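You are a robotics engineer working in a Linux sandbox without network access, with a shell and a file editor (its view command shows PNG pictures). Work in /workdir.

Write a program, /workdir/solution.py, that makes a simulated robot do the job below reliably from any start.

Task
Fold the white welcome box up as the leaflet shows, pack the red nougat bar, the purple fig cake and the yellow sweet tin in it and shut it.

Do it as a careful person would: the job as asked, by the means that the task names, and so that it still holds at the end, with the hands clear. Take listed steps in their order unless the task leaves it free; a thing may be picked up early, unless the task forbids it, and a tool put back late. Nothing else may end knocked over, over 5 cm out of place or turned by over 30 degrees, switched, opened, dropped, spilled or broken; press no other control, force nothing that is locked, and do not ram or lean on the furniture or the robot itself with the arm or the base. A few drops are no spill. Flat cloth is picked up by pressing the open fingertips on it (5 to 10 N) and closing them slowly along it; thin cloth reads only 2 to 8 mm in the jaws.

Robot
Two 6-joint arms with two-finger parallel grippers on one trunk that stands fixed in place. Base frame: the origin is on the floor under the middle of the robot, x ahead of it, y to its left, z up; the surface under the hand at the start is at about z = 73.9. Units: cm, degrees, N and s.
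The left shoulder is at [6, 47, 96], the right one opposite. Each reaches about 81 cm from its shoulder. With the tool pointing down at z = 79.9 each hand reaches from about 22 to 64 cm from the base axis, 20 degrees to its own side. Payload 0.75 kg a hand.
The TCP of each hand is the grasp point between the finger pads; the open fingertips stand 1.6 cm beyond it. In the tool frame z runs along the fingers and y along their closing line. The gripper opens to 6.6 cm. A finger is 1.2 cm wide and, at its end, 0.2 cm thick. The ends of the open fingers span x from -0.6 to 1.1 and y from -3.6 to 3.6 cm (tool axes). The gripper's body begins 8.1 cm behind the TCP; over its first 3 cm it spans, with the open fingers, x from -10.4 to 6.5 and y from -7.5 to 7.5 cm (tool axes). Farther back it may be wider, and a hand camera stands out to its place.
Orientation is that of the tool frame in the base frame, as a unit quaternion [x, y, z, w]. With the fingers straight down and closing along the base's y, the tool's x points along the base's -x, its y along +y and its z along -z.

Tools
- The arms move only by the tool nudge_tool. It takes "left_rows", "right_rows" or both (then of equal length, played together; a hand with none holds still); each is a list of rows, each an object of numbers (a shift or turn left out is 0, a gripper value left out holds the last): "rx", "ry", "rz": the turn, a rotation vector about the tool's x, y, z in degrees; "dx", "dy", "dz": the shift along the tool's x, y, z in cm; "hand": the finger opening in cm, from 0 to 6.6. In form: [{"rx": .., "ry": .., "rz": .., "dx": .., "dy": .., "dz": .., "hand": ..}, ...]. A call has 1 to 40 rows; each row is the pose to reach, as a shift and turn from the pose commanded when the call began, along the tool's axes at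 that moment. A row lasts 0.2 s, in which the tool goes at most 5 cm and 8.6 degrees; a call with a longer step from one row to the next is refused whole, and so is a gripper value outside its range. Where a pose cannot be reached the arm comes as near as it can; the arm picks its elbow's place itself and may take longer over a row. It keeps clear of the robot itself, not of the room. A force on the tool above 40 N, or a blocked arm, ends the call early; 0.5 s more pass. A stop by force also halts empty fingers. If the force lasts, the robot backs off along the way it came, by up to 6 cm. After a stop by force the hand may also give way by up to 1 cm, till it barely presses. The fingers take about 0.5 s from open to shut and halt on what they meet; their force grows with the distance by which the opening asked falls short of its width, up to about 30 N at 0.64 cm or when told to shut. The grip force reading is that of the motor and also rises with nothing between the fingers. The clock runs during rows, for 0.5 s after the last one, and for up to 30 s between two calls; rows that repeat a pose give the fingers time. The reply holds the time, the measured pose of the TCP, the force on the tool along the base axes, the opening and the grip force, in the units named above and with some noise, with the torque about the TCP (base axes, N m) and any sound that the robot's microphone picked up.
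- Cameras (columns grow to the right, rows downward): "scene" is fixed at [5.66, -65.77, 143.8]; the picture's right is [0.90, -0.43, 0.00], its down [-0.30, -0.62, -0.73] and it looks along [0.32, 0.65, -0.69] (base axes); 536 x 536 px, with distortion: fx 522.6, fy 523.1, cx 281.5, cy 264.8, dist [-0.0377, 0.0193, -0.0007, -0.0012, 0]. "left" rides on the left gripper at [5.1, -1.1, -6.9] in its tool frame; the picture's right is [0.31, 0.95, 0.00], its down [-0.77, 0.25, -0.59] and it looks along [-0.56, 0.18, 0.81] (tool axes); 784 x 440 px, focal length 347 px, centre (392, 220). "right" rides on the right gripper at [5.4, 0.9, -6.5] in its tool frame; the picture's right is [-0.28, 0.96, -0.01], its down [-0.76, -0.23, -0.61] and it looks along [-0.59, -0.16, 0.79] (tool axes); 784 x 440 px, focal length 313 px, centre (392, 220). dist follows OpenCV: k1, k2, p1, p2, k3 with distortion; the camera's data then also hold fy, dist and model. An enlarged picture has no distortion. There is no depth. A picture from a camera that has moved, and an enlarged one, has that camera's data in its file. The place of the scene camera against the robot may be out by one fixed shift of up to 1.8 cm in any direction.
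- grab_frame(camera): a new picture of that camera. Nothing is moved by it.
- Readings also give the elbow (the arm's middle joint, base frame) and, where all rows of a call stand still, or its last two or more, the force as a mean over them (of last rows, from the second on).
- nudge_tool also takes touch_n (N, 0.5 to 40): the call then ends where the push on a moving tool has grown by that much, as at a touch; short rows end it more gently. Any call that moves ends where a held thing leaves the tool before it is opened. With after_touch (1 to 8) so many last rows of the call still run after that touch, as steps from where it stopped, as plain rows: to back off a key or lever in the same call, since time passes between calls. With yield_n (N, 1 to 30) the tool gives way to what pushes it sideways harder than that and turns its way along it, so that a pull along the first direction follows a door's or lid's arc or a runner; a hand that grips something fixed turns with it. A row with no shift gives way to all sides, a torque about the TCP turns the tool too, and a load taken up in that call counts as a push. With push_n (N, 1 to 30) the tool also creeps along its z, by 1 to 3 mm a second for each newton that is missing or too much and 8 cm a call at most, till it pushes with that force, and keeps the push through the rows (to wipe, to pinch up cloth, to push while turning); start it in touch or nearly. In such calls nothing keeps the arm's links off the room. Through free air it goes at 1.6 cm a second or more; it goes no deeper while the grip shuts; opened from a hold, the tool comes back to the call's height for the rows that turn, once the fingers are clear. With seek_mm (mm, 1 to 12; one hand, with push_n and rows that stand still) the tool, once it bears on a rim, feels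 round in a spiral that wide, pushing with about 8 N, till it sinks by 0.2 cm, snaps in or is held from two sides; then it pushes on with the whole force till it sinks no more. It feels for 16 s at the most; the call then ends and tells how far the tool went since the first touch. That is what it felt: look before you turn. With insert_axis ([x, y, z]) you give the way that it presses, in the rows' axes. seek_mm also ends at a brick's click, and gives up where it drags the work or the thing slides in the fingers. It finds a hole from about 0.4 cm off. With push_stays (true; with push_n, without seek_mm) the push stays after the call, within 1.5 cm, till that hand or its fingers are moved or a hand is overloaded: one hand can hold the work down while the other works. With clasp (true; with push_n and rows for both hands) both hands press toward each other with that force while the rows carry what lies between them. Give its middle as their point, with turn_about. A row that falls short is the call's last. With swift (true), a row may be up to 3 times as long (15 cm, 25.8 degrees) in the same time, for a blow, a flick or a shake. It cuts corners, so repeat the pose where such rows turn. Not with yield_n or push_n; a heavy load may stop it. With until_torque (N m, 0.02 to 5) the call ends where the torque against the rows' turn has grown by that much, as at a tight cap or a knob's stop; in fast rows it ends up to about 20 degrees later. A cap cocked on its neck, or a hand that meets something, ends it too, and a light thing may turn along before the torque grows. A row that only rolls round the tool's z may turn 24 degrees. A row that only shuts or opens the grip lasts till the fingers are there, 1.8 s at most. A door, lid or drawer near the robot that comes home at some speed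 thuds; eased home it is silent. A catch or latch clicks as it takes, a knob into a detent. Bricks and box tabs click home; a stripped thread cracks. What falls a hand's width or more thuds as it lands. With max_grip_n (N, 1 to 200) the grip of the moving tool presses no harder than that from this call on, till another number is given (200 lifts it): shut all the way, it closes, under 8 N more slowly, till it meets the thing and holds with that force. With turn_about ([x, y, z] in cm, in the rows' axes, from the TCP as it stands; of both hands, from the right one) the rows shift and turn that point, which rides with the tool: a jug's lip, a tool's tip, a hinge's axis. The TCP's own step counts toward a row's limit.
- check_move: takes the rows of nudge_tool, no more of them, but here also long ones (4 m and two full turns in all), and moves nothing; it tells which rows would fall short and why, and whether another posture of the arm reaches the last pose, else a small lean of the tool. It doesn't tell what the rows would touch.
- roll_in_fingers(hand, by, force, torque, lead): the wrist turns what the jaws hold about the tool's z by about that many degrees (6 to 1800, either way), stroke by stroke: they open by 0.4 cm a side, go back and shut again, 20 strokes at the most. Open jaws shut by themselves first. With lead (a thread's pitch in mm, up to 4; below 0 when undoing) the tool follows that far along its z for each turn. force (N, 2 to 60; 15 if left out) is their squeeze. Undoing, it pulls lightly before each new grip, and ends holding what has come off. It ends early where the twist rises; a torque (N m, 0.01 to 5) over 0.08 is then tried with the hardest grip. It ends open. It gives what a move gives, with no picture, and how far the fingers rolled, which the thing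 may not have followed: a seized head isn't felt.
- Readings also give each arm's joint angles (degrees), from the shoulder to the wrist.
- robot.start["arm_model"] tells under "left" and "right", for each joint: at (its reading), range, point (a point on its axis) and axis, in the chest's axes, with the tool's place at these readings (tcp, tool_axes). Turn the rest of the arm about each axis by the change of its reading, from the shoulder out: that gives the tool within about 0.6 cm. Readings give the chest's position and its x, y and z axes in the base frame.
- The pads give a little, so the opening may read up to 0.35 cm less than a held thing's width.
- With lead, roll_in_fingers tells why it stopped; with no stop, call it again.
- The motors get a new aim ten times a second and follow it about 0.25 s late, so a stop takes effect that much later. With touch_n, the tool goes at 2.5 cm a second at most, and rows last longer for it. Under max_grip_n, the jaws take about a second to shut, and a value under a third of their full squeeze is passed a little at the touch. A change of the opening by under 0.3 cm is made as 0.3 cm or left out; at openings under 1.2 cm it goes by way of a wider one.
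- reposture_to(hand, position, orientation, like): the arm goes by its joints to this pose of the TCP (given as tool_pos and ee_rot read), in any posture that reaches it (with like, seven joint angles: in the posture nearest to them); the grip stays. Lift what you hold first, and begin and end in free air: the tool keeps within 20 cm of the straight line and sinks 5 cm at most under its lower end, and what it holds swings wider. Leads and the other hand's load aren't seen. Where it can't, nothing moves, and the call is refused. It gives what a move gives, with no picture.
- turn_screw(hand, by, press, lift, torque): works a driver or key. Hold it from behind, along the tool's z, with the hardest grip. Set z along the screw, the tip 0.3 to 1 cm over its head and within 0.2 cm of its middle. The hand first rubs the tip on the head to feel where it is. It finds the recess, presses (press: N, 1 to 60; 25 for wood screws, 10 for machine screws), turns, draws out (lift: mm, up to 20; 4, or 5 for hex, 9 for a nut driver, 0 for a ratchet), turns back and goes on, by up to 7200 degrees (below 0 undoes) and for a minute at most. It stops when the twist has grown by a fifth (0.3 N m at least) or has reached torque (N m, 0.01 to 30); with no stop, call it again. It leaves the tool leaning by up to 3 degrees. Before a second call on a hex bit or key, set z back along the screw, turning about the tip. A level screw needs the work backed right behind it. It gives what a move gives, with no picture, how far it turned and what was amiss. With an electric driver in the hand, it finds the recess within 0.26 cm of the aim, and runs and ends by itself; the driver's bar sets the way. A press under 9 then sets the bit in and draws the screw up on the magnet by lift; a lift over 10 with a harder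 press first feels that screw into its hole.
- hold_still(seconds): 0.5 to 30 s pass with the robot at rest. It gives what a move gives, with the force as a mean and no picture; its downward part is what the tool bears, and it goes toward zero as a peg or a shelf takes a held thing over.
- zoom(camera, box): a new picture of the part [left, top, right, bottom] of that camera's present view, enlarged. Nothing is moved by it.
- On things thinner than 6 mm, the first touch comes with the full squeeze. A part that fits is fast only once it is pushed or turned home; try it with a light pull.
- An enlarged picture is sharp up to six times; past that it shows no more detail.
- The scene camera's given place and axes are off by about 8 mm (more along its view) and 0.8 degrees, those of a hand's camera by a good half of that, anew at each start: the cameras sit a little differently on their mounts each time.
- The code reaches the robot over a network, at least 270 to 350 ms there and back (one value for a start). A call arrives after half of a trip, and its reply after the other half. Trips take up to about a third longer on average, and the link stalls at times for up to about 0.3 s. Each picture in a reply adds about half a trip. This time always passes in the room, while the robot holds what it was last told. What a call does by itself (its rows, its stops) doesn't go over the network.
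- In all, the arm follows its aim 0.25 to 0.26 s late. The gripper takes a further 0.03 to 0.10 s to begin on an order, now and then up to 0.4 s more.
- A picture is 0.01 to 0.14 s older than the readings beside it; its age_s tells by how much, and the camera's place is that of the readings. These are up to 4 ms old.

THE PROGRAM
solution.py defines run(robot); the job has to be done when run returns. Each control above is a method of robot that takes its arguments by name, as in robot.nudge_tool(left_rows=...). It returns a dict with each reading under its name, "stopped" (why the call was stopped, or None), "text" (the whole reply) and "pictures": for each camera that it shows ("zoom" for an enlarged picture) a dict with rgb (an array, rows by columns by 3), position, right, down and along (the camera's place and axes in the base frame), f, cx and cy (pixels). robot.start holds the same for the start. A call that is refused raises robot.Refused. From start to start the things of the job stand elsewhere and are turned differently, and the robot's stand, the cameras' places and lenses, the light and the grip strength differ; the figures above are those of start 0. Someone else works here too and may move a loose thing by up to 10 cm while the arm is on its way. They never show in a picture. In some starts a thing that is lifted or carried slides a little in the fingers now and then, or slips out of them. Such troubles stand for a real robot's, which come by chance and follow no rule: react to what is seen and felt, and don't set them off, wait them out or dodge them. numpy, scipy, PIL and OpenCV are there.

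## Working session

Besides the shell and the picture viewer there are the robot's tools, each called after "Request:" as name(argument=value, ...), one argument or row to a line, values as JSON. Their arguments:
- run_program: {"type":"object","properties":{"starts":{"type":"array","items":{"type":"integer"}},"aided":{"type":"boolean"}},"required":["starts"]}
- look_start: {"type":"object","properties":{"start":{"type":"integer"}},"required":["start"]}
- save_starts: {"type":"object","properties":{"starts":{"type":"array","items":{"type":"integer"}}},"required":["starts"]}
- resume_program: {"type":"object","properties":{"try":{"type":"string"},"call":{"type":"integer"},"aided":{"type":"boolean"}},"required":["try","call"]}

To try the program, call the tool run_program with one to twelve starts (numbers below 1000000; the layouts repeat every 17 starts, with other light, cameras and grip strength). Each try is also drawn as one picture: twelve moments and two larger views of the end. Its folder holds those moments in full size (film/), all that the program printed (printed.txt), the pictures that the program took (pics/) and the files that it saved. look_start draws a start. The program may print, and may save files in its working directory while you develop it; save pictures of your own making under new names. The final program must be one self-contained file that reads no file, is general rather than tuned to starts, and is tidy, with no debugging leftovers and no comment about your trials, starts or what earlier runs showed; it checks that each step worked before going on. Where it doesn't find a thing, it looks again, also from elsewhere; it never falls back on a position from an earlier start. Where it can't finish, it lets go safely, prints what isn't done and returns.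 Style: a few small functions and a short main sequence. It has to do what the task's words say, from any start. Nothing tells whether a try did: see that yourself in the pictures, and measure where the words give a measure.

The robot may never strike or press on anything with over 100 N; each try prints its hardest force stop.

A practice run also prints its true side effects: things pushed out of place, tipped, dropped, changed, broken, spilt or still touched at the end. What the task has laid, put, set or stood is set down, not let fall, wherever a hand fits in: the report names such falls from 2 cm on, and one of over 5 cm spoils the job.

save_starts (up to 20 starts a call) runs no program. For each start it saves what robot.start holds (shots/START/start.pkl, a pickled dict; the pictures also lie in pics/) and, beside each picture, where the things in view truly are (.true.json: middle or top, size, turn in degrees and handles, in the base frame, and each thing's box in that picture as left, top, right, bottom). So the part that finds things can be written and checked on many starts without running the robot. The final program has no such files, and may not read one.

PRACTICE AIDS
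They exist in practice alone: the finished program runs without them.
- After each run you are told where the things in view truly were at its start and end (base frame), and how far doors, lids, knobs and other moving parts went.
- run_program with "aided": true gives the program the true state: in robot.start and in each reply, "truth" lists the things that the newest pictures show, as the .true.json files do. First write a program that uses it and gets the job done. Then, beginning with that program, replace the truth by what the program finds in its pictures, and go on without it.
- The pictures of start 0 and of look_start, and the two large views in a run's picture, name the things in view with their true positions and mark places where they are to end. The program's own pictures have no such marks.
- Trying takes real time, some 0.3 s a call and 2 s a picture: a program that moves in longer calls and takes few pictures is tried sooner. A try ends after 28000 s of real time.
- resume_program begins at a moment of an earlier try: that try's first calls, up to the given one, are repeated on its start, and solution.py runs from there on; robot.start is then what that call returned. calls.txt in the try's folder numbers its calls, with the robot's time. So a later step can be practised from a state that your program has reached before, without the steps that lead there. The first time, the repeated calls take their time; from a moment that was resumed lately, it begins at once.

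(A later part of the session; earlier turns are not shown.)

```bash
cd /workdir && cat src/a_geom.py src/b_arm.py
```

```text
"""Fold the welcome box, pack the three sweets and shut it.  Units: cm, degrees, N."""
import re
from contextlib import suppress
from functools import partial
from itertools import product

import cv2
import numpy as np
from scipy.optimize import least_squares
from scipy.spatial.transform import Rotation

HANDS = ('left', 'right')
UP = np.array([0, 0, 1.])
inv, norm = np.linalg.inv, np.linalg.norm


class Failed(Exception):
    """A step could not be done."""


class Stopped(Failed):
    """A move was cut short."""


# ---------------------------------------------------------------- geometry

def pose(R=np.eye(3), p=(0, 0, 0)):
    T = np.eye(4)
    T[:3, :3], T[:3, 3] = R, p
    return T


def rot(x=0., y=0., z=0.):
    """Rotation matrix of a rotation vector."""
    return cv2.Rodrigues(np.radians([x, y, z]).astype(float))[0]


def rotvec(R):
    return np.degrees(Rotation.from_matrix(R[:3, :3]).as_rotvec())


def twist(x):
    """Pose of a rotation vector and a shift."""
    return pose(rot(*x[:3]), x[3:6])


def unit(v):
    return np.asarray(v, float) / norm(v)


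def sin(a):
    return np.sin(np.radians(a))


def cos(a):
    return np.cos(np.radians(a))


def atan2(y, x):
    return np.degrees(np.arctan2(y, x))


def acos(x):
    return np.degrees(np.arccos(np.clip(x, -1, 1)))


def wrap(a, period=360):
    return (a + period / 2) % period - period / 2


def apply(T, points):
    return np.asarray(points, float) @ T[:3, :3].T + T[:3, 3]


def shifted(T, by):
    return pose(T[:3, :3], T[:3, 3] + by)


def blend(A, B, t):
    turn = rotvec(A[:3, :3].T @ B[:3, :3])
    return pose(A[:3, :3] @ rot(*t * turn), A[:3, 3] + t * (B[:3, 3] - A[:3, 3]))


def aim(along, camera):
    """Tool orientation with the fingers along one direction and the camera toward another."""
    z = unit(along)
    x = unit(np.asarray(camera) - z * np.dot(camera, z))
    return np.c_[x, np.cross(z, x), z]


# ---------------------------------------------------------------- arms

UPPER_ARM, FOREARM, WRIST_TO_TCP = np.array([5.955, 0, 30]), 30., 19.974
LINK_TO_TOOL = np.array([[0, 0, 1.], [0, 1, 0], [-1, 0, 0]])
TIP = np.array([0.25, 0, 1.6])                  # middle of the fingertips in the tool frame
OPEN = 6.6
COMPLIANCE = np.array([1.0, 0.2, 0.22, 0.7, 1.3, 4.])       # degrees per N m, joint by joint
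HAND_CORNERS = [(x, side * y, z) for x, y, z in ((-2.4, 7.5, -9), (1.4, 7.5, -9), (-2.4, 7.5, -11.3), (1.4, 7.5, -11.3),
                                                 (-11, 3.2, -11), (6.5, 2.3, -7.5), (6.5, 2.3, -11.5)) for side in (-1, 1)]


def clears_trunk(T):
    """Whether a low hand keeps off the robot's own stand."""
    return apply(T, HAND_CORNERS)[:, 0].min() > 18.3


def chain(q):
    """Joint axes, points on them and the tool pose, all relative to the shoulder."""
    upper = rot(z=q[0]) @ rot(y=q[1])
    fore = upper @ rot(y=q[2] - 90) @ rot(x=q[3])
    hand = fore @ rot(y=q[4]) @ rot(x=q[5])
    elbow = upper @ UPPER_ARM
    wrist = elbow + FOREARM * fore[:, 0]
    axes = np.array([UP, upper[:, 1], upper[:, 1], fore[:, 0], fore[:, 1], hand[:, 0]])
    points = np.array([0 * UP, 0 * UP, elbow, wrist, wrist, wrist])
    return axes, points, pose(hand @ LINK_TO_TOOL, wrist + WRIST_TO_TCP * hand[:, 0])


def other_wrist(q):
    """The joint angles that give the same pose with the wrist bent the other way."""
    return np.r_[q[:3], wrap(q[3] + 180), -q[4], wrap(q[5] + 180)]


def solve_joints(T, near=np.zeros(6)):
    """Elbow-up joint angles for a tool pose relative to the shoulder."""
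    w = T[:3, 3] - WRIST_TO_TCP * T[:3, 2]
    a, b, d = norm(UPPER_ARM), FOREARM, norm(w)
    crank = atan2(UPPER_ARM[0], UPPER_ARM[2])
    waist = atan2(w[1], w[0])
    shoulder = acos(w[2] / d) - acos((a * a + d * d - b * b) / (2 * a * d)) - crank
    elbow = 180 - acos((a * a + b * b - d * d) / (2 * a * b)) + crank
    M = (rot(z=waist) @ rot(y=shoulder + elbow - 90)).T @ T[:3, :3] @ LINK_TO_TOOL.T
    q = np.array([waist, shoulder, elbow, atan2(M[1, 0], -M[2, 0]), acos(M[0, 0]), atan2(M[0, 1], M[0, 2])])
    return q if abs(wrap(q[3] - near[3])) <= 90 else other_wrist(q)


def servo_offsets(q, push):
    """What to add to an aim against weight and a wanted push, and the joints' dead bands."""
    axes, points, tool = chain(q)
    elbow, wrist = points[2], points[3]

    def torque(at, force, joints):
        return np.sum(np.cross(at - points, force) * axes, 1) * (np.arange(6) < joints) / 100

    weight = (torque(0.68 * elbow, -7.75 * UP, 2) + torque(0.38 * elbow + 0.62 * wrist, -7.15 * UP, 3)
              + torque(wrist + tool[:3, :3] @ [-1, 0, 8.5], -8.35 * UP, 6))
    load = torque(apply(tool, TIP), push, 6)
    sag = weight * [0, 0.139, 0.135, 0.5, 0.4, 0]
    band = np.array([0.03, 0.105 * abs(weight[1] - load[1]), 0.36, 0.15, 0.15, 0.05])
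    return COMPLIANCE * load - sag, band


class Key:
    """A key frame of a hand: fingertip pose, opening, force to press with, cm per row and, if set, the joints."""

    def __init__(self, T, grip=None, push=(0, 0, 0), speed=None, q=None):
        self.T, self.grip, self.push, self.speed, self.q = T, grip, np.asarray(push, float), speed, q


class Arm:
    """One arm: its readings, its calibration and the pose last commanded."""

    def __init__(self, name, start):
        model = start['arm_model'][name]
        self.name = name
        self.shoulder = np.round(np.add(start['chest position'], model['point'][1]), 1)
        self.limits = np.delete(model['range'], 2, 0)
        self.errors = np.zeros(15)              # joint zeros, shoulder shift, tool turn and shift
        self.tip = TIP.copy()
        self.read(start)
        self.mount = inv(self.tool) @ camera_pose(start['pictures'][name])
        self.command, self.anchored, self.direction = self.tool, False, np.zeros(6)
        self.goal, self.grip, self.push = self.q, self.width, np.zeros(3)

    def read(self, reply):
        self.tool = pose(Rotation.from_quat(reply[self.name + '_ee_rot']).as_matrix(),
                         reply[self.name + '_tool_pos'])
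        roll = reply[self.name + '_joint angles'][4] * (-1 if self.name == 'left' else 1)      # the left reads mirrored
        self.q = solve_joints(shifted(self.tool, -self.shoulder), [0, 0, 0, roll])
        self.width = reply[self.name + '_grip_width']

    def true_tool(self, q, errors=None):
        e = self.errors if errors is None else errors
        return shifted(chain(q + e[:6])[2] @ twist(e[9:]), self.shoulder + e[6:9])

    def tip_pose(self, q=None):
        return self.true_tool(self.q if q is None else q) @ pose(p=self.tip)

    def camera(self):
        return self.true_tool(self.q) @ self.mount

    @property
    def target(self):
        return self.tip_pose(self.goal)

    @property
    def lag(self):
        return (self.tip_pose() - self.target)[:3, 3]

    def joints_for(self, T, near=np.zeros(6)):
        e = self.errors
        tool = shifted(T @ pose(p=-self.tip) @ inv(twist(e[9:])), -self.shoulder - e[6:9])
        return solve_joints(tool, near) - e[:6]

    def room(self, q):
        """How far the joints are from their limits and the arm from being stretched out."""
        return min((q - self.limits[:, 0]).min(), (self.limits[:, 1] - q).min(), q[2] - 14)

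    def posture_for(self, poses):
        """The joint angles at the first pose from which the arm follows the others best, and the room left."""
        def room(q):
            least = 12 if q[4] > 0 else 7        # a wrist bent downward is preferred
            for T in poses:
                q = self.joints_for(T, q)
                least = min(least, self.room(q) + np.sign(q[4]) / 10)
            return least

        q = self.joints_for(poses[0])
        return max(((k, room(k)) for k in (q, other_wrist(q))), key=lambda option: option[1])

    def reaches(self, *poses):
        return self.posture_for(poses)[1] > 4

    def way(self, state, key, n):
        """n rows of (joints, push, opening) from such a state to a key frame."""
        (q, push, grip), start, rows = state, self.tip_pose(state[0]), []
        for t in np.arange(1, n + 1) / n:
            T = blend(start, key.T, t)
            if key.q is None:
                q = self.joints_for(T, q)
            else:
                q = self.slide_to(state[0] + t * (key.q - state[0]), T[:3, 3])
            rows.append((q, push + t * (key.push - push), grip if key.grip is None else grip + t * (key.grip - grip)))
        return rows

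    def slide_to(self, q, point):
        """Bring the fingertips to a point with the wrist held stiff."""
        for _ in range(4):
            axes, points, tool = chain(q)
            J = np.radians(np.cross(axes[:3], tool[:3, 3] - points[:3])).T
            q = q + np.r_[np.linalg.solve(J.T @ J + 1e-3 * np.eye(3), J.T @ (point - self.tip_pose(q)[:3, 3])), 0, 0, 0]
        return q

    def rows_needed(self, state, key, speed):
        probe = [state[0]] + [q for q, _, _ in self.way(state, key, 4)]
        steps = [(inv(self.tip_pose(a)) @ self.tip_pose(b), abs(b - a).max()) for a, b in zip(probe, probe[1:])]
        return int(0.99 + 4 * max(max(norm(D[:3, 3]) / speed, norm(rotvec(D)) / min(7, 2 + 3 * speed), turn / 12, 0.1)
                                  for D, turn in steps))

    def aim_at(self, q, push):
        """The pose to command so that the soft joints come to rest at q."""
        self.direction = np.clip(self.direction + (q - self.goal) / 0.1, -1, 1)
        self.goal, self.push = q, push
        offset, band = servo_offsets(q, push)
        return shifted(chain(q + offset + band * self.direction)[2], self.shoulder)


class Rig:
    """Both arms and the cameras."""

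    def __init__(self, robot):
        self.robot, self.clicks, self.carrying = robot, 0, False
        self.arms = {h: Arm(h, robot.start) for h in HANDS}
        self.anchor({arm: arm.tool for arm in self.arms.values()})

    def read(self, reply):
        """Take a reply in.  After a stop, or a pose out of reach, an arm is only known to aim near where it is."""
        self.reply = reply  # DEV
        self.clicks += ''.join(re.findall('heard.*', reply['text'])).count('click')
        for arm in self.arms.values():
            arm.read(reply)
            if reply['stopped'] or any(key.startswith(arm.name + ' hand out of reach') for key in reply):
                if not reply['stopped']: log('   !! out of reach', SPY.n, arm.name, [v for k, v in reply.items() if 'out of reach' in k])  # DEV
                arm.command, arm.anchored = arm.tool, False

    def anchor(self, aims):
        """Command poses outright where needed, so that later shifts count from known ones."""
        for arm, T in 3 * list(aims.items()):
            if not arm.anchored:
                with suppress(self.robot.Refused):
                    reply = self.robot.reposture_to(hand=arm.name, position=T[:3, 3].tolist(),
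                                                    orientation=Rotation.from_matrix(T[:3, :3]).as_quat().tolist())
                    arm.command, arm.anchored = T, True
                    self.read(reply)

    def view(self, hand):
        arm, picture = self.arms[hand], self.robot.grab_frame(camera=hand)['pictures'][hand]
        arm.q = solve_joints(shifted(camera_pose(picture) @ inv(arm.mount), -arm.shoulder), arm.q)
        keep(hand, picture, arm.camera())  # DEV
        return View(picture, arm.camera())

    def move(self, speed=2., rest=1, options={}, **keys):
        """Take the fingertips through key frames in straight lines, the hands in step."""
        keys = {h: [k if isinstance(k, Key) else Key(k) for k in (ks if isinstance(ks, list) else [ks])]
                for h, ks in keys.items()}
        plan = {h: [(self.arms[h].goal, self.arms[h].push, self.arms[h].grip)] for h in keys}
        for i in range(max(map(len, keys.values()))):
            now = {h: ks[min(i, len(ks) - 1)] for h, ks in keys.items()}
            n = max(self.arms[h].rows_needed(plan[h][-1], key, key.speed or speed) for h, key in now.items())
            for h, key in now.items():
                plan[h] += self.arms[h].way(plan[h][-1], key, n)
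        for h in keys:
            if min(self.arms[h].room(q) for q, _, _ in plan[h][1:]) < 1.5:
                raise Stopped(f'the {h} arm cannot reach a pose')
        self.send({h: [(self.arms[h].aim_at(q, push), grip) for q, push, grip in rows[1:] + rows[-1:] * rest]
                   for h, rows in plan.items()}, options)

    def travel(self, hand, poses, grip, height):
        """Go up to a height, across and down to the first of some poses, in a posture that suits them all."""
        arm = self.arms[hand]
        start, end = (shifted(T, max(height - T[2, 3], 0) * UP) for T in (arm.target, poses[0]))
        q = arm.posture_for([end, blend(end, poses[0], 0.5), *poses])[0]
        self.move(**{hand: [start, Key(end, grip, speed=4, q=q), poses[0]]})
        servo(arm)  # DEV
        if norm(arm.lag) > 0.7:
            arm.anchored = False
            self.anchor({arm: arm.command for arm in self.arms.values()})

    def send(self, rows, options={}):
        """Play rows of (commanded pose, opening)."""
        hands, played, last = list(rows), [], [self.arms[h].command for h in rows]
        for row in zip(*rows.values()):
            steps = [inv(A) @ B for A, (B, _) in zip(last, row)]
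            n = 1 + int(max(max(norm(D[:3, 3]) / 4.9, norm(rotvec(D)) / 7.8) for D in steps))
            played += [[(blend(A, B, (i + 1) / n), grip) for A, (B, grip) in zip(last, row)] for i in range(n)]
            last = [T for T, _ in row]
        while played:
            played = played[self.play(hands, played[:40], options):]

    def play(self, hands, rows, options):
        """One call with as many of the rows as fit into it; returns how many of them are done."""
        arms, call = [self.arms[h] for h in hands], {h + '_rows': [] for h in hands}
        for row in rows:
            steps = [inv(arm.command) @ T for arm, (T, _) in zip(arms, row)]
            if max(norm(rotvec(D)) for D in steps) > 80:
                break
            for h, D, (_, grip) in zip(hands, steps, row):
                values = map(float, [*D[:3, 3], *rotvec(D), np.clip(grip, 0, OPEN)])
                call[h + '_rows'].append(dict(zip(('dx', 'dy', 'dz', 'rx', 'ry', 'rz', 'hand'), values)))
        reply = self.robot.nudge_tool(**call, **options)
        reason, done = reply['stopped'], len(call[hands[0] + '_rows'])
        if reason and (self.carrying or 'left the tool' not in reason):
            self.read(reply)
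            self.anchor({arm: arm.aim_at(arm.q, np.zeros(3)) for arm in self.arms.values()})
            raise Stopped(reason)
        done = int((re.findall(r'row (\d+)', reason or '') + [done])[0])
        for arm, (T, grip) in zip(arms, rows[done - 1]):
            arm.command, arm.grip = T, grip
        aims = {arm: arm.command for arm in self.arms.values()}
        self.read(reply)
        self.anchor({arm: T if reason or arm.anchored else arm.aim_at(arm.q, np.zeros(3)) for arm, T in aims.items()})
        return done
```

```bash
cd /workdir && cat src/c_box.py src/e_track.py src/h_main.py
```

```text
# ---------------------------------------------------------------- the box
# Box frame: origin in the middle of the floor's card, y toward the front wall, z up.
# A name that ends in + or - tells on which side of x = 0 the panel lies.

HALF = 0.15                                     # half the thickness of the card


def cutting_pattern():
    """For each panel of the flat blank: its parent, a point on its crease, the crease's axis, its outline."""
    def both(half):
        return half + [(-x, y) for x, y in half[::-1]]

    panels = {
        'floor': (None, None, None, both([(8.15, -8.65), (8.15, 8.65)])),
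        'front': ('floor', (0, 8.65), (1, 0), both([(8.17, 8.65), (8.32, 9.2), (8.32, 13.76)])),
        'top': ('front', (0, 13.76), (1, 0), both([(7.9, 13.76), (7.86, 14.45)])),
        'inner': ('top', (0, 14.45), (1, 0), both([(7.86, 14.45), (7.55, 19.23), (6.2, 19.23), (6.03, 19.54),
                                                   (2.92, 19.54), (2.76, 19.23)])),
        'back': ('floor', (0, -8.65), (-1, 0), both([(8.2, -13.75), (8.2, -8.65)])),
        'lid': ('back', (0, -13.75), (-1, 0), both([(7.87, -30.05), (7.87, -13.75)])),
        'flap': ('lid', (0, -30.05), (-1, 0), both([(6.13, -34.32), (7.31, -30.05)]))}
    outlines = {
        'side': [(8.15, -8.33), (13.3, -8.33), (13.3, 8.33), (8.15, 8.33)],
        'front ear': [(13.1, 8.33), (13.1, 12.3), (12.1, 14.29), (8.52, 14.29), (8.52, 8.33)],
        'back ear': [(8.53, -8.33), (8.53, -13.99), (12.12, -13.99), (13.12, -11.98), (13.12, -8.33)],
        'wing': [(7.68, -29.3), (7.91, -29.27), (12.11, -27.62), (12.11, -18.94), (11.33, -17.29),
                 (10.44, -16.01), (9.52, -15.02), (8.65, -14.43), (7.68, -14.29)]}
    for s, n in ((1, '+'), (-1, '-')):
        creases = {'side': ('floor', (s * 8.15, 0), (0, -s)), 'front ear': ('side' + n, (0, 8.33), (1, 0)),
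                   'back ear': ('side' + n, (0, -8.33), (-1, 0)), 'wing': ('lid', (s * 7.68, 0), (0, -s))}
        for name, outline in outlines.items():
            panels[name + n] = (*creases[name], [(s * x, y) for x, y in outline][::s])
    return panels


PANELS = cutting_pattern()
NAMES = list(PANELS)
SLOTS = [[(x - 1.84, 7.82), (x - 1.84, 8.29), (x + 1.84, 8.29), (x + 1.84, 7.82)] for x in (-4.5, 4.5)]


def panel_frames(folds):
    """The poses that take each panel from the flat blank to its place, given the creases' angles."""
    frames = {'floor': np.eye(4)}
    for name, (parent, point, axis, _) in list(PANELS.items())[1:]:
        R, p = rot(*folds.get(name, 0) * np.array(axis)), np.array([*point, 0.])
        frames[name] = frames[parent] @ pose(R, p - R @ p)
    return np.array([frames[name] for name in NAMES])


def within_outline(outline, points):
    A = np.array(outline)
    B, x, y = np.roll(A, -1, 0), points[:, :1], points[:, 1:2]
    slope = (B[:, 0] - A[:, 0]) / (B[:, 1] - A[:, 1] + 1e-12)
    return (((A[:, 1] > y) != (B[:, 1] > y)) & (x < A[:, 0] + slope * (y - A[:, 1]))).sum(1) % 2 == 1


def panel_edges(spacing=0.3):
    """Points on the edges of both faces: their panels, whether on a crease, places, tangents and outward normals."""
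    found = []
    loops = [(i, PANELS[name][3]) for i, name in enumerate(NAMES)] + [(0, slot) for slot in SLOTS]
    for panel, loop in loops:
        for a, b in zip(np.array(loop), np.roll(loop, -1, 0)):
            n, (tx, ty) = round(norm(b - a) / spacing), unit(b - a)
            points = a + np.outer((np.arange(n) + 0.5) / max(n, 1), b - a)
            beyond = points + 0.08 * np.array([ty, -tx])
            creased = np.any([within_outline(p[3], beyond) for p in PANELS.values()], 0) & (loop not in SLOTS)
            found += [(panel, creased[i], *points[i], z, tx, ty, 0, ty, -tx, 0)
                      for i in range(n) for z in (HALF, -HALF) if i % 2 or not creased[i]]
    found = np.array(found)
    return found[:, 0].astype(int), found[:, 1] > 0, found[:, 2:5], found[:, 5:8], found[:, 8:]


EDGE_PANEL, EDGE_CREASED, EDGE_POINT, EDGE_TANGENT, EDGE_NORMAL = panel_edges()


def edge_points(frames, which=slice(None), offset=0):
    F = frames[EDGE_PANEL[which]]
    return np.einsum('nij,nj->ni', F[:, :3, :3], EDGE_POINT[which] + offset) + F[:, :3, 3]


def edges_in_sight(frames, eye):
    """Indices of the edge points that face the eye and that no panel hides; a crease counts only on the box's outline."""
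    points = edge_points(frames, offset=0.4 * EDGE_CREASED[:, None] * EDGE_NORMAL)
    facing = np.sum(frames[EDGE_PANEL, :3, 2] * (eye - points), 1) * np.sign(EDGE_POINT[:, 2])
    which = np.flatnonzero(facing > 0.1 * norm(eye - points, axis=1))
    for i, name in enumerate(NAMES):
        for z in (HALF, -HALF):
            p, e = apply(inv(frames[i]), points[which]), apply(inv(frames[i]), eye)
            t = (z - p[:, 2]) / (e[2] - p[:, 2] + 1e-9)
            k = np.flatnonzero(((t > 0.002) | EDGE_CREASED[which]) & (t < 1) & (EDGE_PANEL[which] != i))
            which = np.delete(which, k[within_outline(PANELS[name][3], p[k] + t[k, None] * (e - p[k]))])
    return which


class Box:
    """Where the box is believed to be and how far its creases are folded."""

    def __init__(self, T):
        self.T, self.folds = T, dict.fromkeys(NAMES[1:], 0.)

    def level(self, z):
        return self.T[2, 3] + z

    def panel(self, name, folds={}):
        return self.T @ panel_frames({**self.folds, **folds})[NAMES.index(name)]

    def crease(self, name, along, folds={}):
        """A frame on a panel's crease, x pointing along the panel as it lay flat."""
        parent, point, (x, y), _ = PANELS[name]
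        return self.panel(parent, folds) @ pose(rot(z=atan2(x, -y)), [*(point + along * np.abs([x, y])), 0])


def find_fingertips(view, brightest, arm):
    """The middle of the open fingertips in the tool frame, from what stays dark in all of a hand's views."""
    corners, found = np.array([[0.55, side * (OPEN / 2 + 0.05), 0] for side in (-1, 1)]), []
    for corner in corners + TIP:
        at, across = view.project([corner, corner + [0, 1, 0]], arm.mount)
        low = np.maximum(at.astype(int) - 70, 0)
        patch = brightest[low[1]:low[1] + 140, low[0]:low[0] + 140]
        dark = np.uint8(patch < np.mean(np.percentile(patch, [3, 80])))
        _, labels, stats, _ = cv2.connectedComponentsWithStats(cv2.morphologyEx(dark, cv2.MORPH_OPEN, np.ones((9, 9))))
        body = cv2.dilate(np.uint8(labels == 1 + stats[1:, 4].argmax()), np.ones((13, 13)))
        pixels, outward = np.argwhere(body & dark)[:, ::-1] + low + 0.5, unit(across - at)[::-1] * [1, -1]
        found.append(pixels[pixels @ outward > max(pixels @ outward) - 1.5].mean(0) + 0.7 * outward)
    fit = least_squares(lambda tip: (view.project(corners + tip, arm.mount) - found).ravel(), TIP)
    log('tip', arm.name, fit.x - TIP, fit.fun)  # DEV
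    return fit.x if abs(fit.fun).max() < 3 and norm(fit.x - TIP) < 3 else None


def family(names):
    """Indices of some panels and of all that hang on them."""
    names = set(names)
    for name, panel in PANELS.items():
        if panel[0] in names:
            names.add(name)
    return [NAMES.index(name) for name in names]


def search_place(box, views, loose, shift, turn, blur):
    """The pose near the believed one at which the panels that are not loose match the views best."""
    frames = box.T @ panel_frames(box.folds)
    shifts = np.c_[np.mgrid[-shift:shift:31j, -shift:shift:31j].reshape(2, -1).T, np.zeros(31 * 31)]
    turns = [box.T @ pose(rot(z=a)) @ inv(box.T) for a in np.linspace(-turn, turn, 25)]
    score = np.zeros((len(turns), len(shifts)))
    for view in views:
        which, maps = edges_in_sight(frames, view.T[:3, 3])[::2], view.edge_maps(blur)
        which = which[~np.isin(EDGE_PANEL[which], family(loose))]
        points, normals = edge_points(frames, which), view.edge_pixels(frames, which)[1]
        for i, T in enumerate(turns):
            score[i] += view.edge_match(maps, view.project(apply(T, points) + shifts[:, None]), normals)[0].sum(1)
    i, j = np.unravel_index(score.argmax(), score.shape)
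    return shifted(turns[i] @ box.T, shifts[j])


def choose_folds(box, views, groups, loose):
    """From each group of sets of crease angles, take the one at which the box matches the views best."""
    known = box.T @ panel_frames(box.folds)
    maps = [(view, view.edge_maps(3), view.card_map(view.silhouette(known, family(loose)))) for view in views]
    maps = [(view, np.maximum(edges, 0.7 * np.roll(edges, 8, 0)), card) for view, edges, card in maps]

    def score(folds):
        frames, total = box.T @ panel_frames({**box.folds, **folds}), 0
        for view, edges, card in maps:
            match, shown = view.edge_match(edges, *view.edge_pixels(frames, edges_in_sight(frames, view.T[:3, 3])))
            total += match.sum() - 0.25 * shown.sum() + 0.3 * np.sum(card * view.silhouette(frames))
        return total

    for choices in groups:
        box.folds.update(max(choices, key=score))


def fit_box(box, views, loose):
    """Fit the box's pose and creases closely; returns the share of its edges that fits."""
    start, folds, n = box.T, np.array(list(box.folds.values())), len(box.folds)

    def state(x):
        return start @ pose(rot(z=x[2]), [x[0], x[1], 0]), dict(zip(box.folds, folds + x[3:3 + n]))

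    def model(x):
        T, angles = state(x)
        return T @ panel_frames(angles), [view.T @ twist(e) for view, e in zip(views, x[3 + n:].reshape(-1, 6))]

    spread = [1, 1, 3] + [10 if name in loose else 0.5 if box.folds[name] > 2 else 0.03 for name in box.folds]
    spread += [0.15, 0.15, 0.15, 0.1, 0.1, 0.1] * len(views)
    x, _, share = fit_edges(views, model, np.zeros(len(spread)), spread, (7, 5, 4, 3, 2, 1.5, 1.5))
    box.T, box.folds = state(x)
    return share


def angles(name, low, high):
    return [{name: a} for a in np.arange(low, high + 1, 3)]


def track(box, views, groups, doubtful):
    """Bring the box up to date; each group lists the states that some of its creases may be in.  True if it fits.

    A weak fit counts only if it agrees with a doubtful one from other views; else it joins those."""
    before, loose, others = (box.T, dict(box.folds)), [name for choices in groups for name in choices[0]], list(doubtful)
    for far in (False, True):
        if far:
            box.T = search_place(box, views, loose, 16, 40, 7)
        box.T = search_place(box, views, loose, 3.5, 12, 3)
        choose_folds(box, views, groups, loose)
        share = fit_box(box, views, loose)
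        seen(box, share, loose)  # DEV
        shape = edge_points(box.T @ panel_frames(box.folds))
        confirmed = any(abs(shape - other).max() < 1.2 for other in others)
        if share > (0.36 if not confirmed else 0.28 if loose else 0.2):
            return True
        doubtful.append(shape)
        box.T, box.folds = before[0], dict(before[1])
    return False


def hulls_in(mask):
    """The convex hulls of the larger blobs in a mask, largest first."""
    mask = cv2.morphologyEx(cv2.medianBlur(np.uint8(mask), 3), cv2.MORPH_CLOSE, np.ones((7, 7)))
    hulls = [cv2.convexHull(c)[:, 0] for c in cv2.findContours(mask, cv2.RETR_EXTERNAL, cv2.CHAIN_APPROX_SIMPLE)[0]]
    return sorted((h for h in hulls if cv2.contourArea(h) > 300), key=cv2.contourArea, reverse=True)


def coloured_blobs(view, bounds):
    """The hulls of what has some colour, and the points on each where that colour ends sharply, not in glare."""
    seeds, lit = cv2.inRange(view.tint, *bounds) > 0, np.minimum(view.rgb.max(2) / 40, 1)
    for rough in hulls_in(seeds)[:3]:
        away = cv2.distanceTransform(cv2.fillConvexPoly(np.ones(seeds.shape, np.uint8), rough, 0), cv2.DIST_L2, 3)
        inside, around = seeds & (away == 0), (abs(away - 12) < 3) & ~view.robot
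        if not (inside.any() and around.any()):
            continue
        ground = np.median(view.tint[around], 0)
        contrast = np.median(view.tint[inside], 0) - ground
        level = (view.tint - ground) @ contrast / (contrast @ contrast + 1e-6) * lit
        step = cv2.morphologyEx(cv2.medianBlur(level, 5), cv2.MORPH_GRADIENT, np.ones((7, 7)))
        for hull in hulls_in((away < 9) & (level > 0.3))[:1]:
            rim = np.concatenate([np.linspace(a, b, round(norm(b - a) / 2), False) for a, b in zip(hull, np.roll(hull, -1, 0))])
            yield hull, rim[view.shows(rim) & (sample(step, rim[None] + 0.5)[0] > 0.28)] + 0.5


def find_sweet(view, sweet, z):
    """The pose of a sweet that lies at about some height, fitted to its outline.

    None unless it shows well, or fairly well where it is expected."""
    def outline(x):
        pixels = view.project(apply(pose(rot(z=x[3]), x[:3]), sweet.corners))
        pixels = pixels[cv2.convexHull(np.float32(pixels), returnPoints=False)[:, 0]]
        return pixels, np.roll(pixels, -1, 0) - pixels

    def misfit(x, rim):
        corners, sides = outline(x)
        normals = sides[:, ::-1] * [1, -1] / norm(sides, axis=1)[:, None]
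        return np.r_[np.sum((rim[:, None] - corners) * normals, 2).max(1), (x[2] - z) * 25]

    for hull, rim in coloured_blobs(view, sweet.colour):
        middle, (a, b), turn = cv2.minAreaRect(np.float32(view.on_plane(hull, z + 1.5)[:, :2]))
        fit = least_squares(misfit, [*middle, z, turn + 90 * (b > a)], loss='soft_l1', args=(rim,))
        miss = np.percentile(abs(fit.fun), 85) * norm(fit.x[:3] - view.T[:3, 3]) / view.f
        shown = 2 * len(rim) / norm(outline(fit.x)[1], axis=1).sum()
        log('~  sweet', sweet.name, fit.x - [0, 0, z, 0], round(miss, 2), round(shown, 2))  # DEV
        T = pose(rot(z=fit.x[3]), fit.x[:3])
        leeway = 1.5 if sweet.at is not None and sweet.distance(T) < 2.2 else 1
        if miss < 0.35 * leeway and shown > 0.6 / leeway and abs(fit.x[2] - z) < 1.2 * leeway:
            return T
    return None


def bare_table(views, z):
    """Points on the left half of the table's plane, and how far bare table extends round each."""
    grid = np.stack([*np.mgrid[15:70:0.5, 0:65:0.5], np.full((110, 130), z)], -1)
    middle, bare = norm(grid[..., :2] - [42, 25], axis=2) < 13, np.zeros(grid.shape[:2], bool)
    for view in views:
        pixels = view.project(grid)
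        shown = view.shows(pixels)
        colour = sample(cv2.blur(view.tint, (3, 3)), pixels)
        if (shown & middle).any():
            bare |= shown & (abs(colour - np.median(colour[shown & middle], 0)) < [0.15, 0.045]).all(2)
    bare = cv2.medianBlur(np.uint8(np.pad(bare[1:-1, 1:-1], 1)), 3)
    return grid, cv2.distanceTransform(bare, cv2.DIST_L2, 5) / 2


# ---------------------------------------------------------------- getting ready

class Survey:
    """Calibrates the arms on the flat blank and finds where that lies, from all views taken so far."""
    SPREAD = np.array([0.7, 0.6, 0.6, 2, 2, 3, 0.5, 0.5, 0.5, 0.4, 0.4, 1, 0.9, 0.9, 0.9])
    POSES = [(90, 30, 18), (135, 10, 14), (45, 10, 14), (180, 20, 14),              # camera's bearing, lean, height
             (225, 25, 10), (270, 0, 14), (270, 40, 9), (315, 30, 10), (0, 0, 16), (180, 35, 10), (90, 15, 10)]

    def __init__(self, rig):
        self.rig, self.z, self.places, self.views = rig, 74., [], []
        self.brightest = dict.fromkeys(HANDS, 0)

    @property
    def blank(self):
        x, y, turn = self.places[-1]
        return pose(rot(z=turn), [x, y, self.z])

    def moved_to(self, T):
        self.places.append(np.array([*T[:2, 3], atan2(T[1, 0], T[0, 0])]))

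    def add(self, arm, view):
        """Take a view in; if the blank does not show where it was, it is sought anywhere."""
        self.brightest[arm.name] = np.maximum(self.brightest[arm.name], view.rgb.mean(2))
        camera, information, share = camera_over_blank(view, self.blank) if self.places else (None, None, 0)
        if share < 0.6:
            camera, information, share = camera_over_blank(view, find_blank(view, self.z))
        if share < 0.6:
            log('~survey miss', arm.name, share)  # DEV
            return False
        slack = 7 if sum(v[0] is arm for v in self.views) < 2 else 2.5
        if not self.places or norm(apply(view.T @ inv(camera) - self.blank, [[0, 8, 0], [0, -8, 0]]), axis=1).max() > slack:
            log('new place', (view.T @ inv(camera))[:3, 3])  # DEV
            self.moved_to(view.T @ inv(camera))
        log('~survey', arm.name, round(share, 2), rotvec(inv(self.blank @ camera) @ view.T), (self.blank @ camera - view.T)[:3, 3])  # DEV
        noise = 2 * inv(information + 1e-3 * np.eye(6)) + np.diag([0.12] * 3 + [0.05] * 3) ** 2
        self.views.append((arm, arm.q, len(self.places) - 1, camera, np.linalg.cholesky(inv(noise)).T))
        self.solve()
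        return True

    def solve(self):
        def misfit(x):
            errors, places = dict(zip(HANDS, x[:30].reshape(2, 15))), x[31:].reshape(-1, 3)
            out = [x[:30] / np.tile(self.SPREAD, 2), [x[30] - 74], (places - self.places).ravel() / 20]
            for arm, q, place, camera, weight in self.views:
                blank = pose(rot(z=places[place, 2]), [*places[place, :2], x[30]])
                D = inv(blank @ camera) @ arm.true_tool(q, errors[arm.name]) @ arm.mount
                r = weight @ np.r_[rotvec(D), D[:3, 3]]
                out.append(r / (1 + r @ r / 30) ** 0.25)
            return np.concatenate(out)

        left, right = self.rig.arms.values()
        x = least_squares(misfit, np.r_[left.errors, right.errors, self.z, np.ravel(self.places)], method='lm', ftol=1e-4).x
        left.errors, right.errors, self.z, self.places = x[:15], x[15:30], x[30], list(x[31:].reshape(-1, 3))

    def tour(self, hand, wanted):
        """Look at the blank from several sides with one hand, find its fingertips and take it out of the way."""
        arm, side, good = self.rig.arms[hand], OWN_SIDE[hand], 0
        for bearing, lean, height in self.POSES * 2:
            x, y, z = self.blank[:3, 3]
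            toward = np.array([cos(bearing), side * sin(bearing), 0])
            R = aim(0.2 * toward + [0.1, -side * sin(lean) / cos(lean), -1], toward)
            along, eye = R @ arm.mount[:3, 2], R @ (arm.mount[:3, 3] - TIP)
            target = [np.clip(x, 33, 36), side * max(side * y + 2, -5), z]
            T = pose(R, (target - eye + 0.8 * along * (height + eye[2]) / along[2]) * [1, 1, 0] + (z + height) * UP)
            if arm.reaches(T):
                self.rig.travel(hand, [T], OPEN, z + 12)
                view = self.rig.view(hand)
                good += self.add(arm, view)
                tip = find_fingertips(view, self.brightest[hand], arm) if good >= wanted else None
                if tip is not None:
                    arm.tip = tip
                    return stand_by(self.rig, hand)
        raise Failed(f'the {hand} hand cannot be calibrated')


def stand_by(rig, hand):
    rig.travel(hand, [pose(aim(-UP, [-1, OWN_SIDE[hand], 0]), [32, 36 * OWN_SIDE[hand], 96])], OPEN, 90)


def get_ready(rig):
    """Find the blank, clear the table round it, slide it to the middle and calibrate both arms on it."""
    survey = Survey(rig)
    stand_by(rig, 'left')
    lookouts = [((33, -20, 42), (38, -18)), ((30, -35, 36), (36, -28)), ((28, -12, 32), (34, -5))]
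    if not any(survey.add(rig.arms['right'], view_from(rig, 'right', *lookout, survey.z)) for lookout in lookouts):
        raise Failed('the flat box cannot be found')
    for hand in ('right', 'left'):
        survey.tour(hand, 4)
    clear_table(rig, survey.z - HALF)
    stand_by(rig, 'left')
    box = Box(survey.blank)
    look(rig, box, ['right'])
    feel_card(rig, box, 'right')
    place(rig, box, 34, -10)
    survey.moved_to(box.T)
    for hand in ('right', 'left'):
        survey.tour(hand, 9)
    box.T = survey.blank
    residuals(survey)  # DEV
    feel_card(rig, box, 'left')
    stand_by(rig, 'left')
    feel_card(rig, box, 'right')
    return box


# ---------------------------------------------------------------- the job

STEPS = [('fold the sides up', fold_sides), ('fold the ears in', fold_ears), ('roll the front wall over', fold_front),
         ('fold the wings and the flap in', crease_lid), ('raise the back wall and the lid', raise_lid),
         ('pack the sweets', pack), ('shut the lid', shut_lid)]


def run(robot):
    rig, to_do = Rig(robot), list(STEPS)
    try:
        box = get_ready(rig)
        while to_do:
            to_do[0][1](rig, box)
            to_do.pop(0)
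    except (Failed, robot.Refused) as why:
        let_go(rig)
        print(f'Stopped, as {why}. Not done:', ', '.join(name for name, _ in to_do))
    else:
        print('The box is folded, packed and shut.')
```

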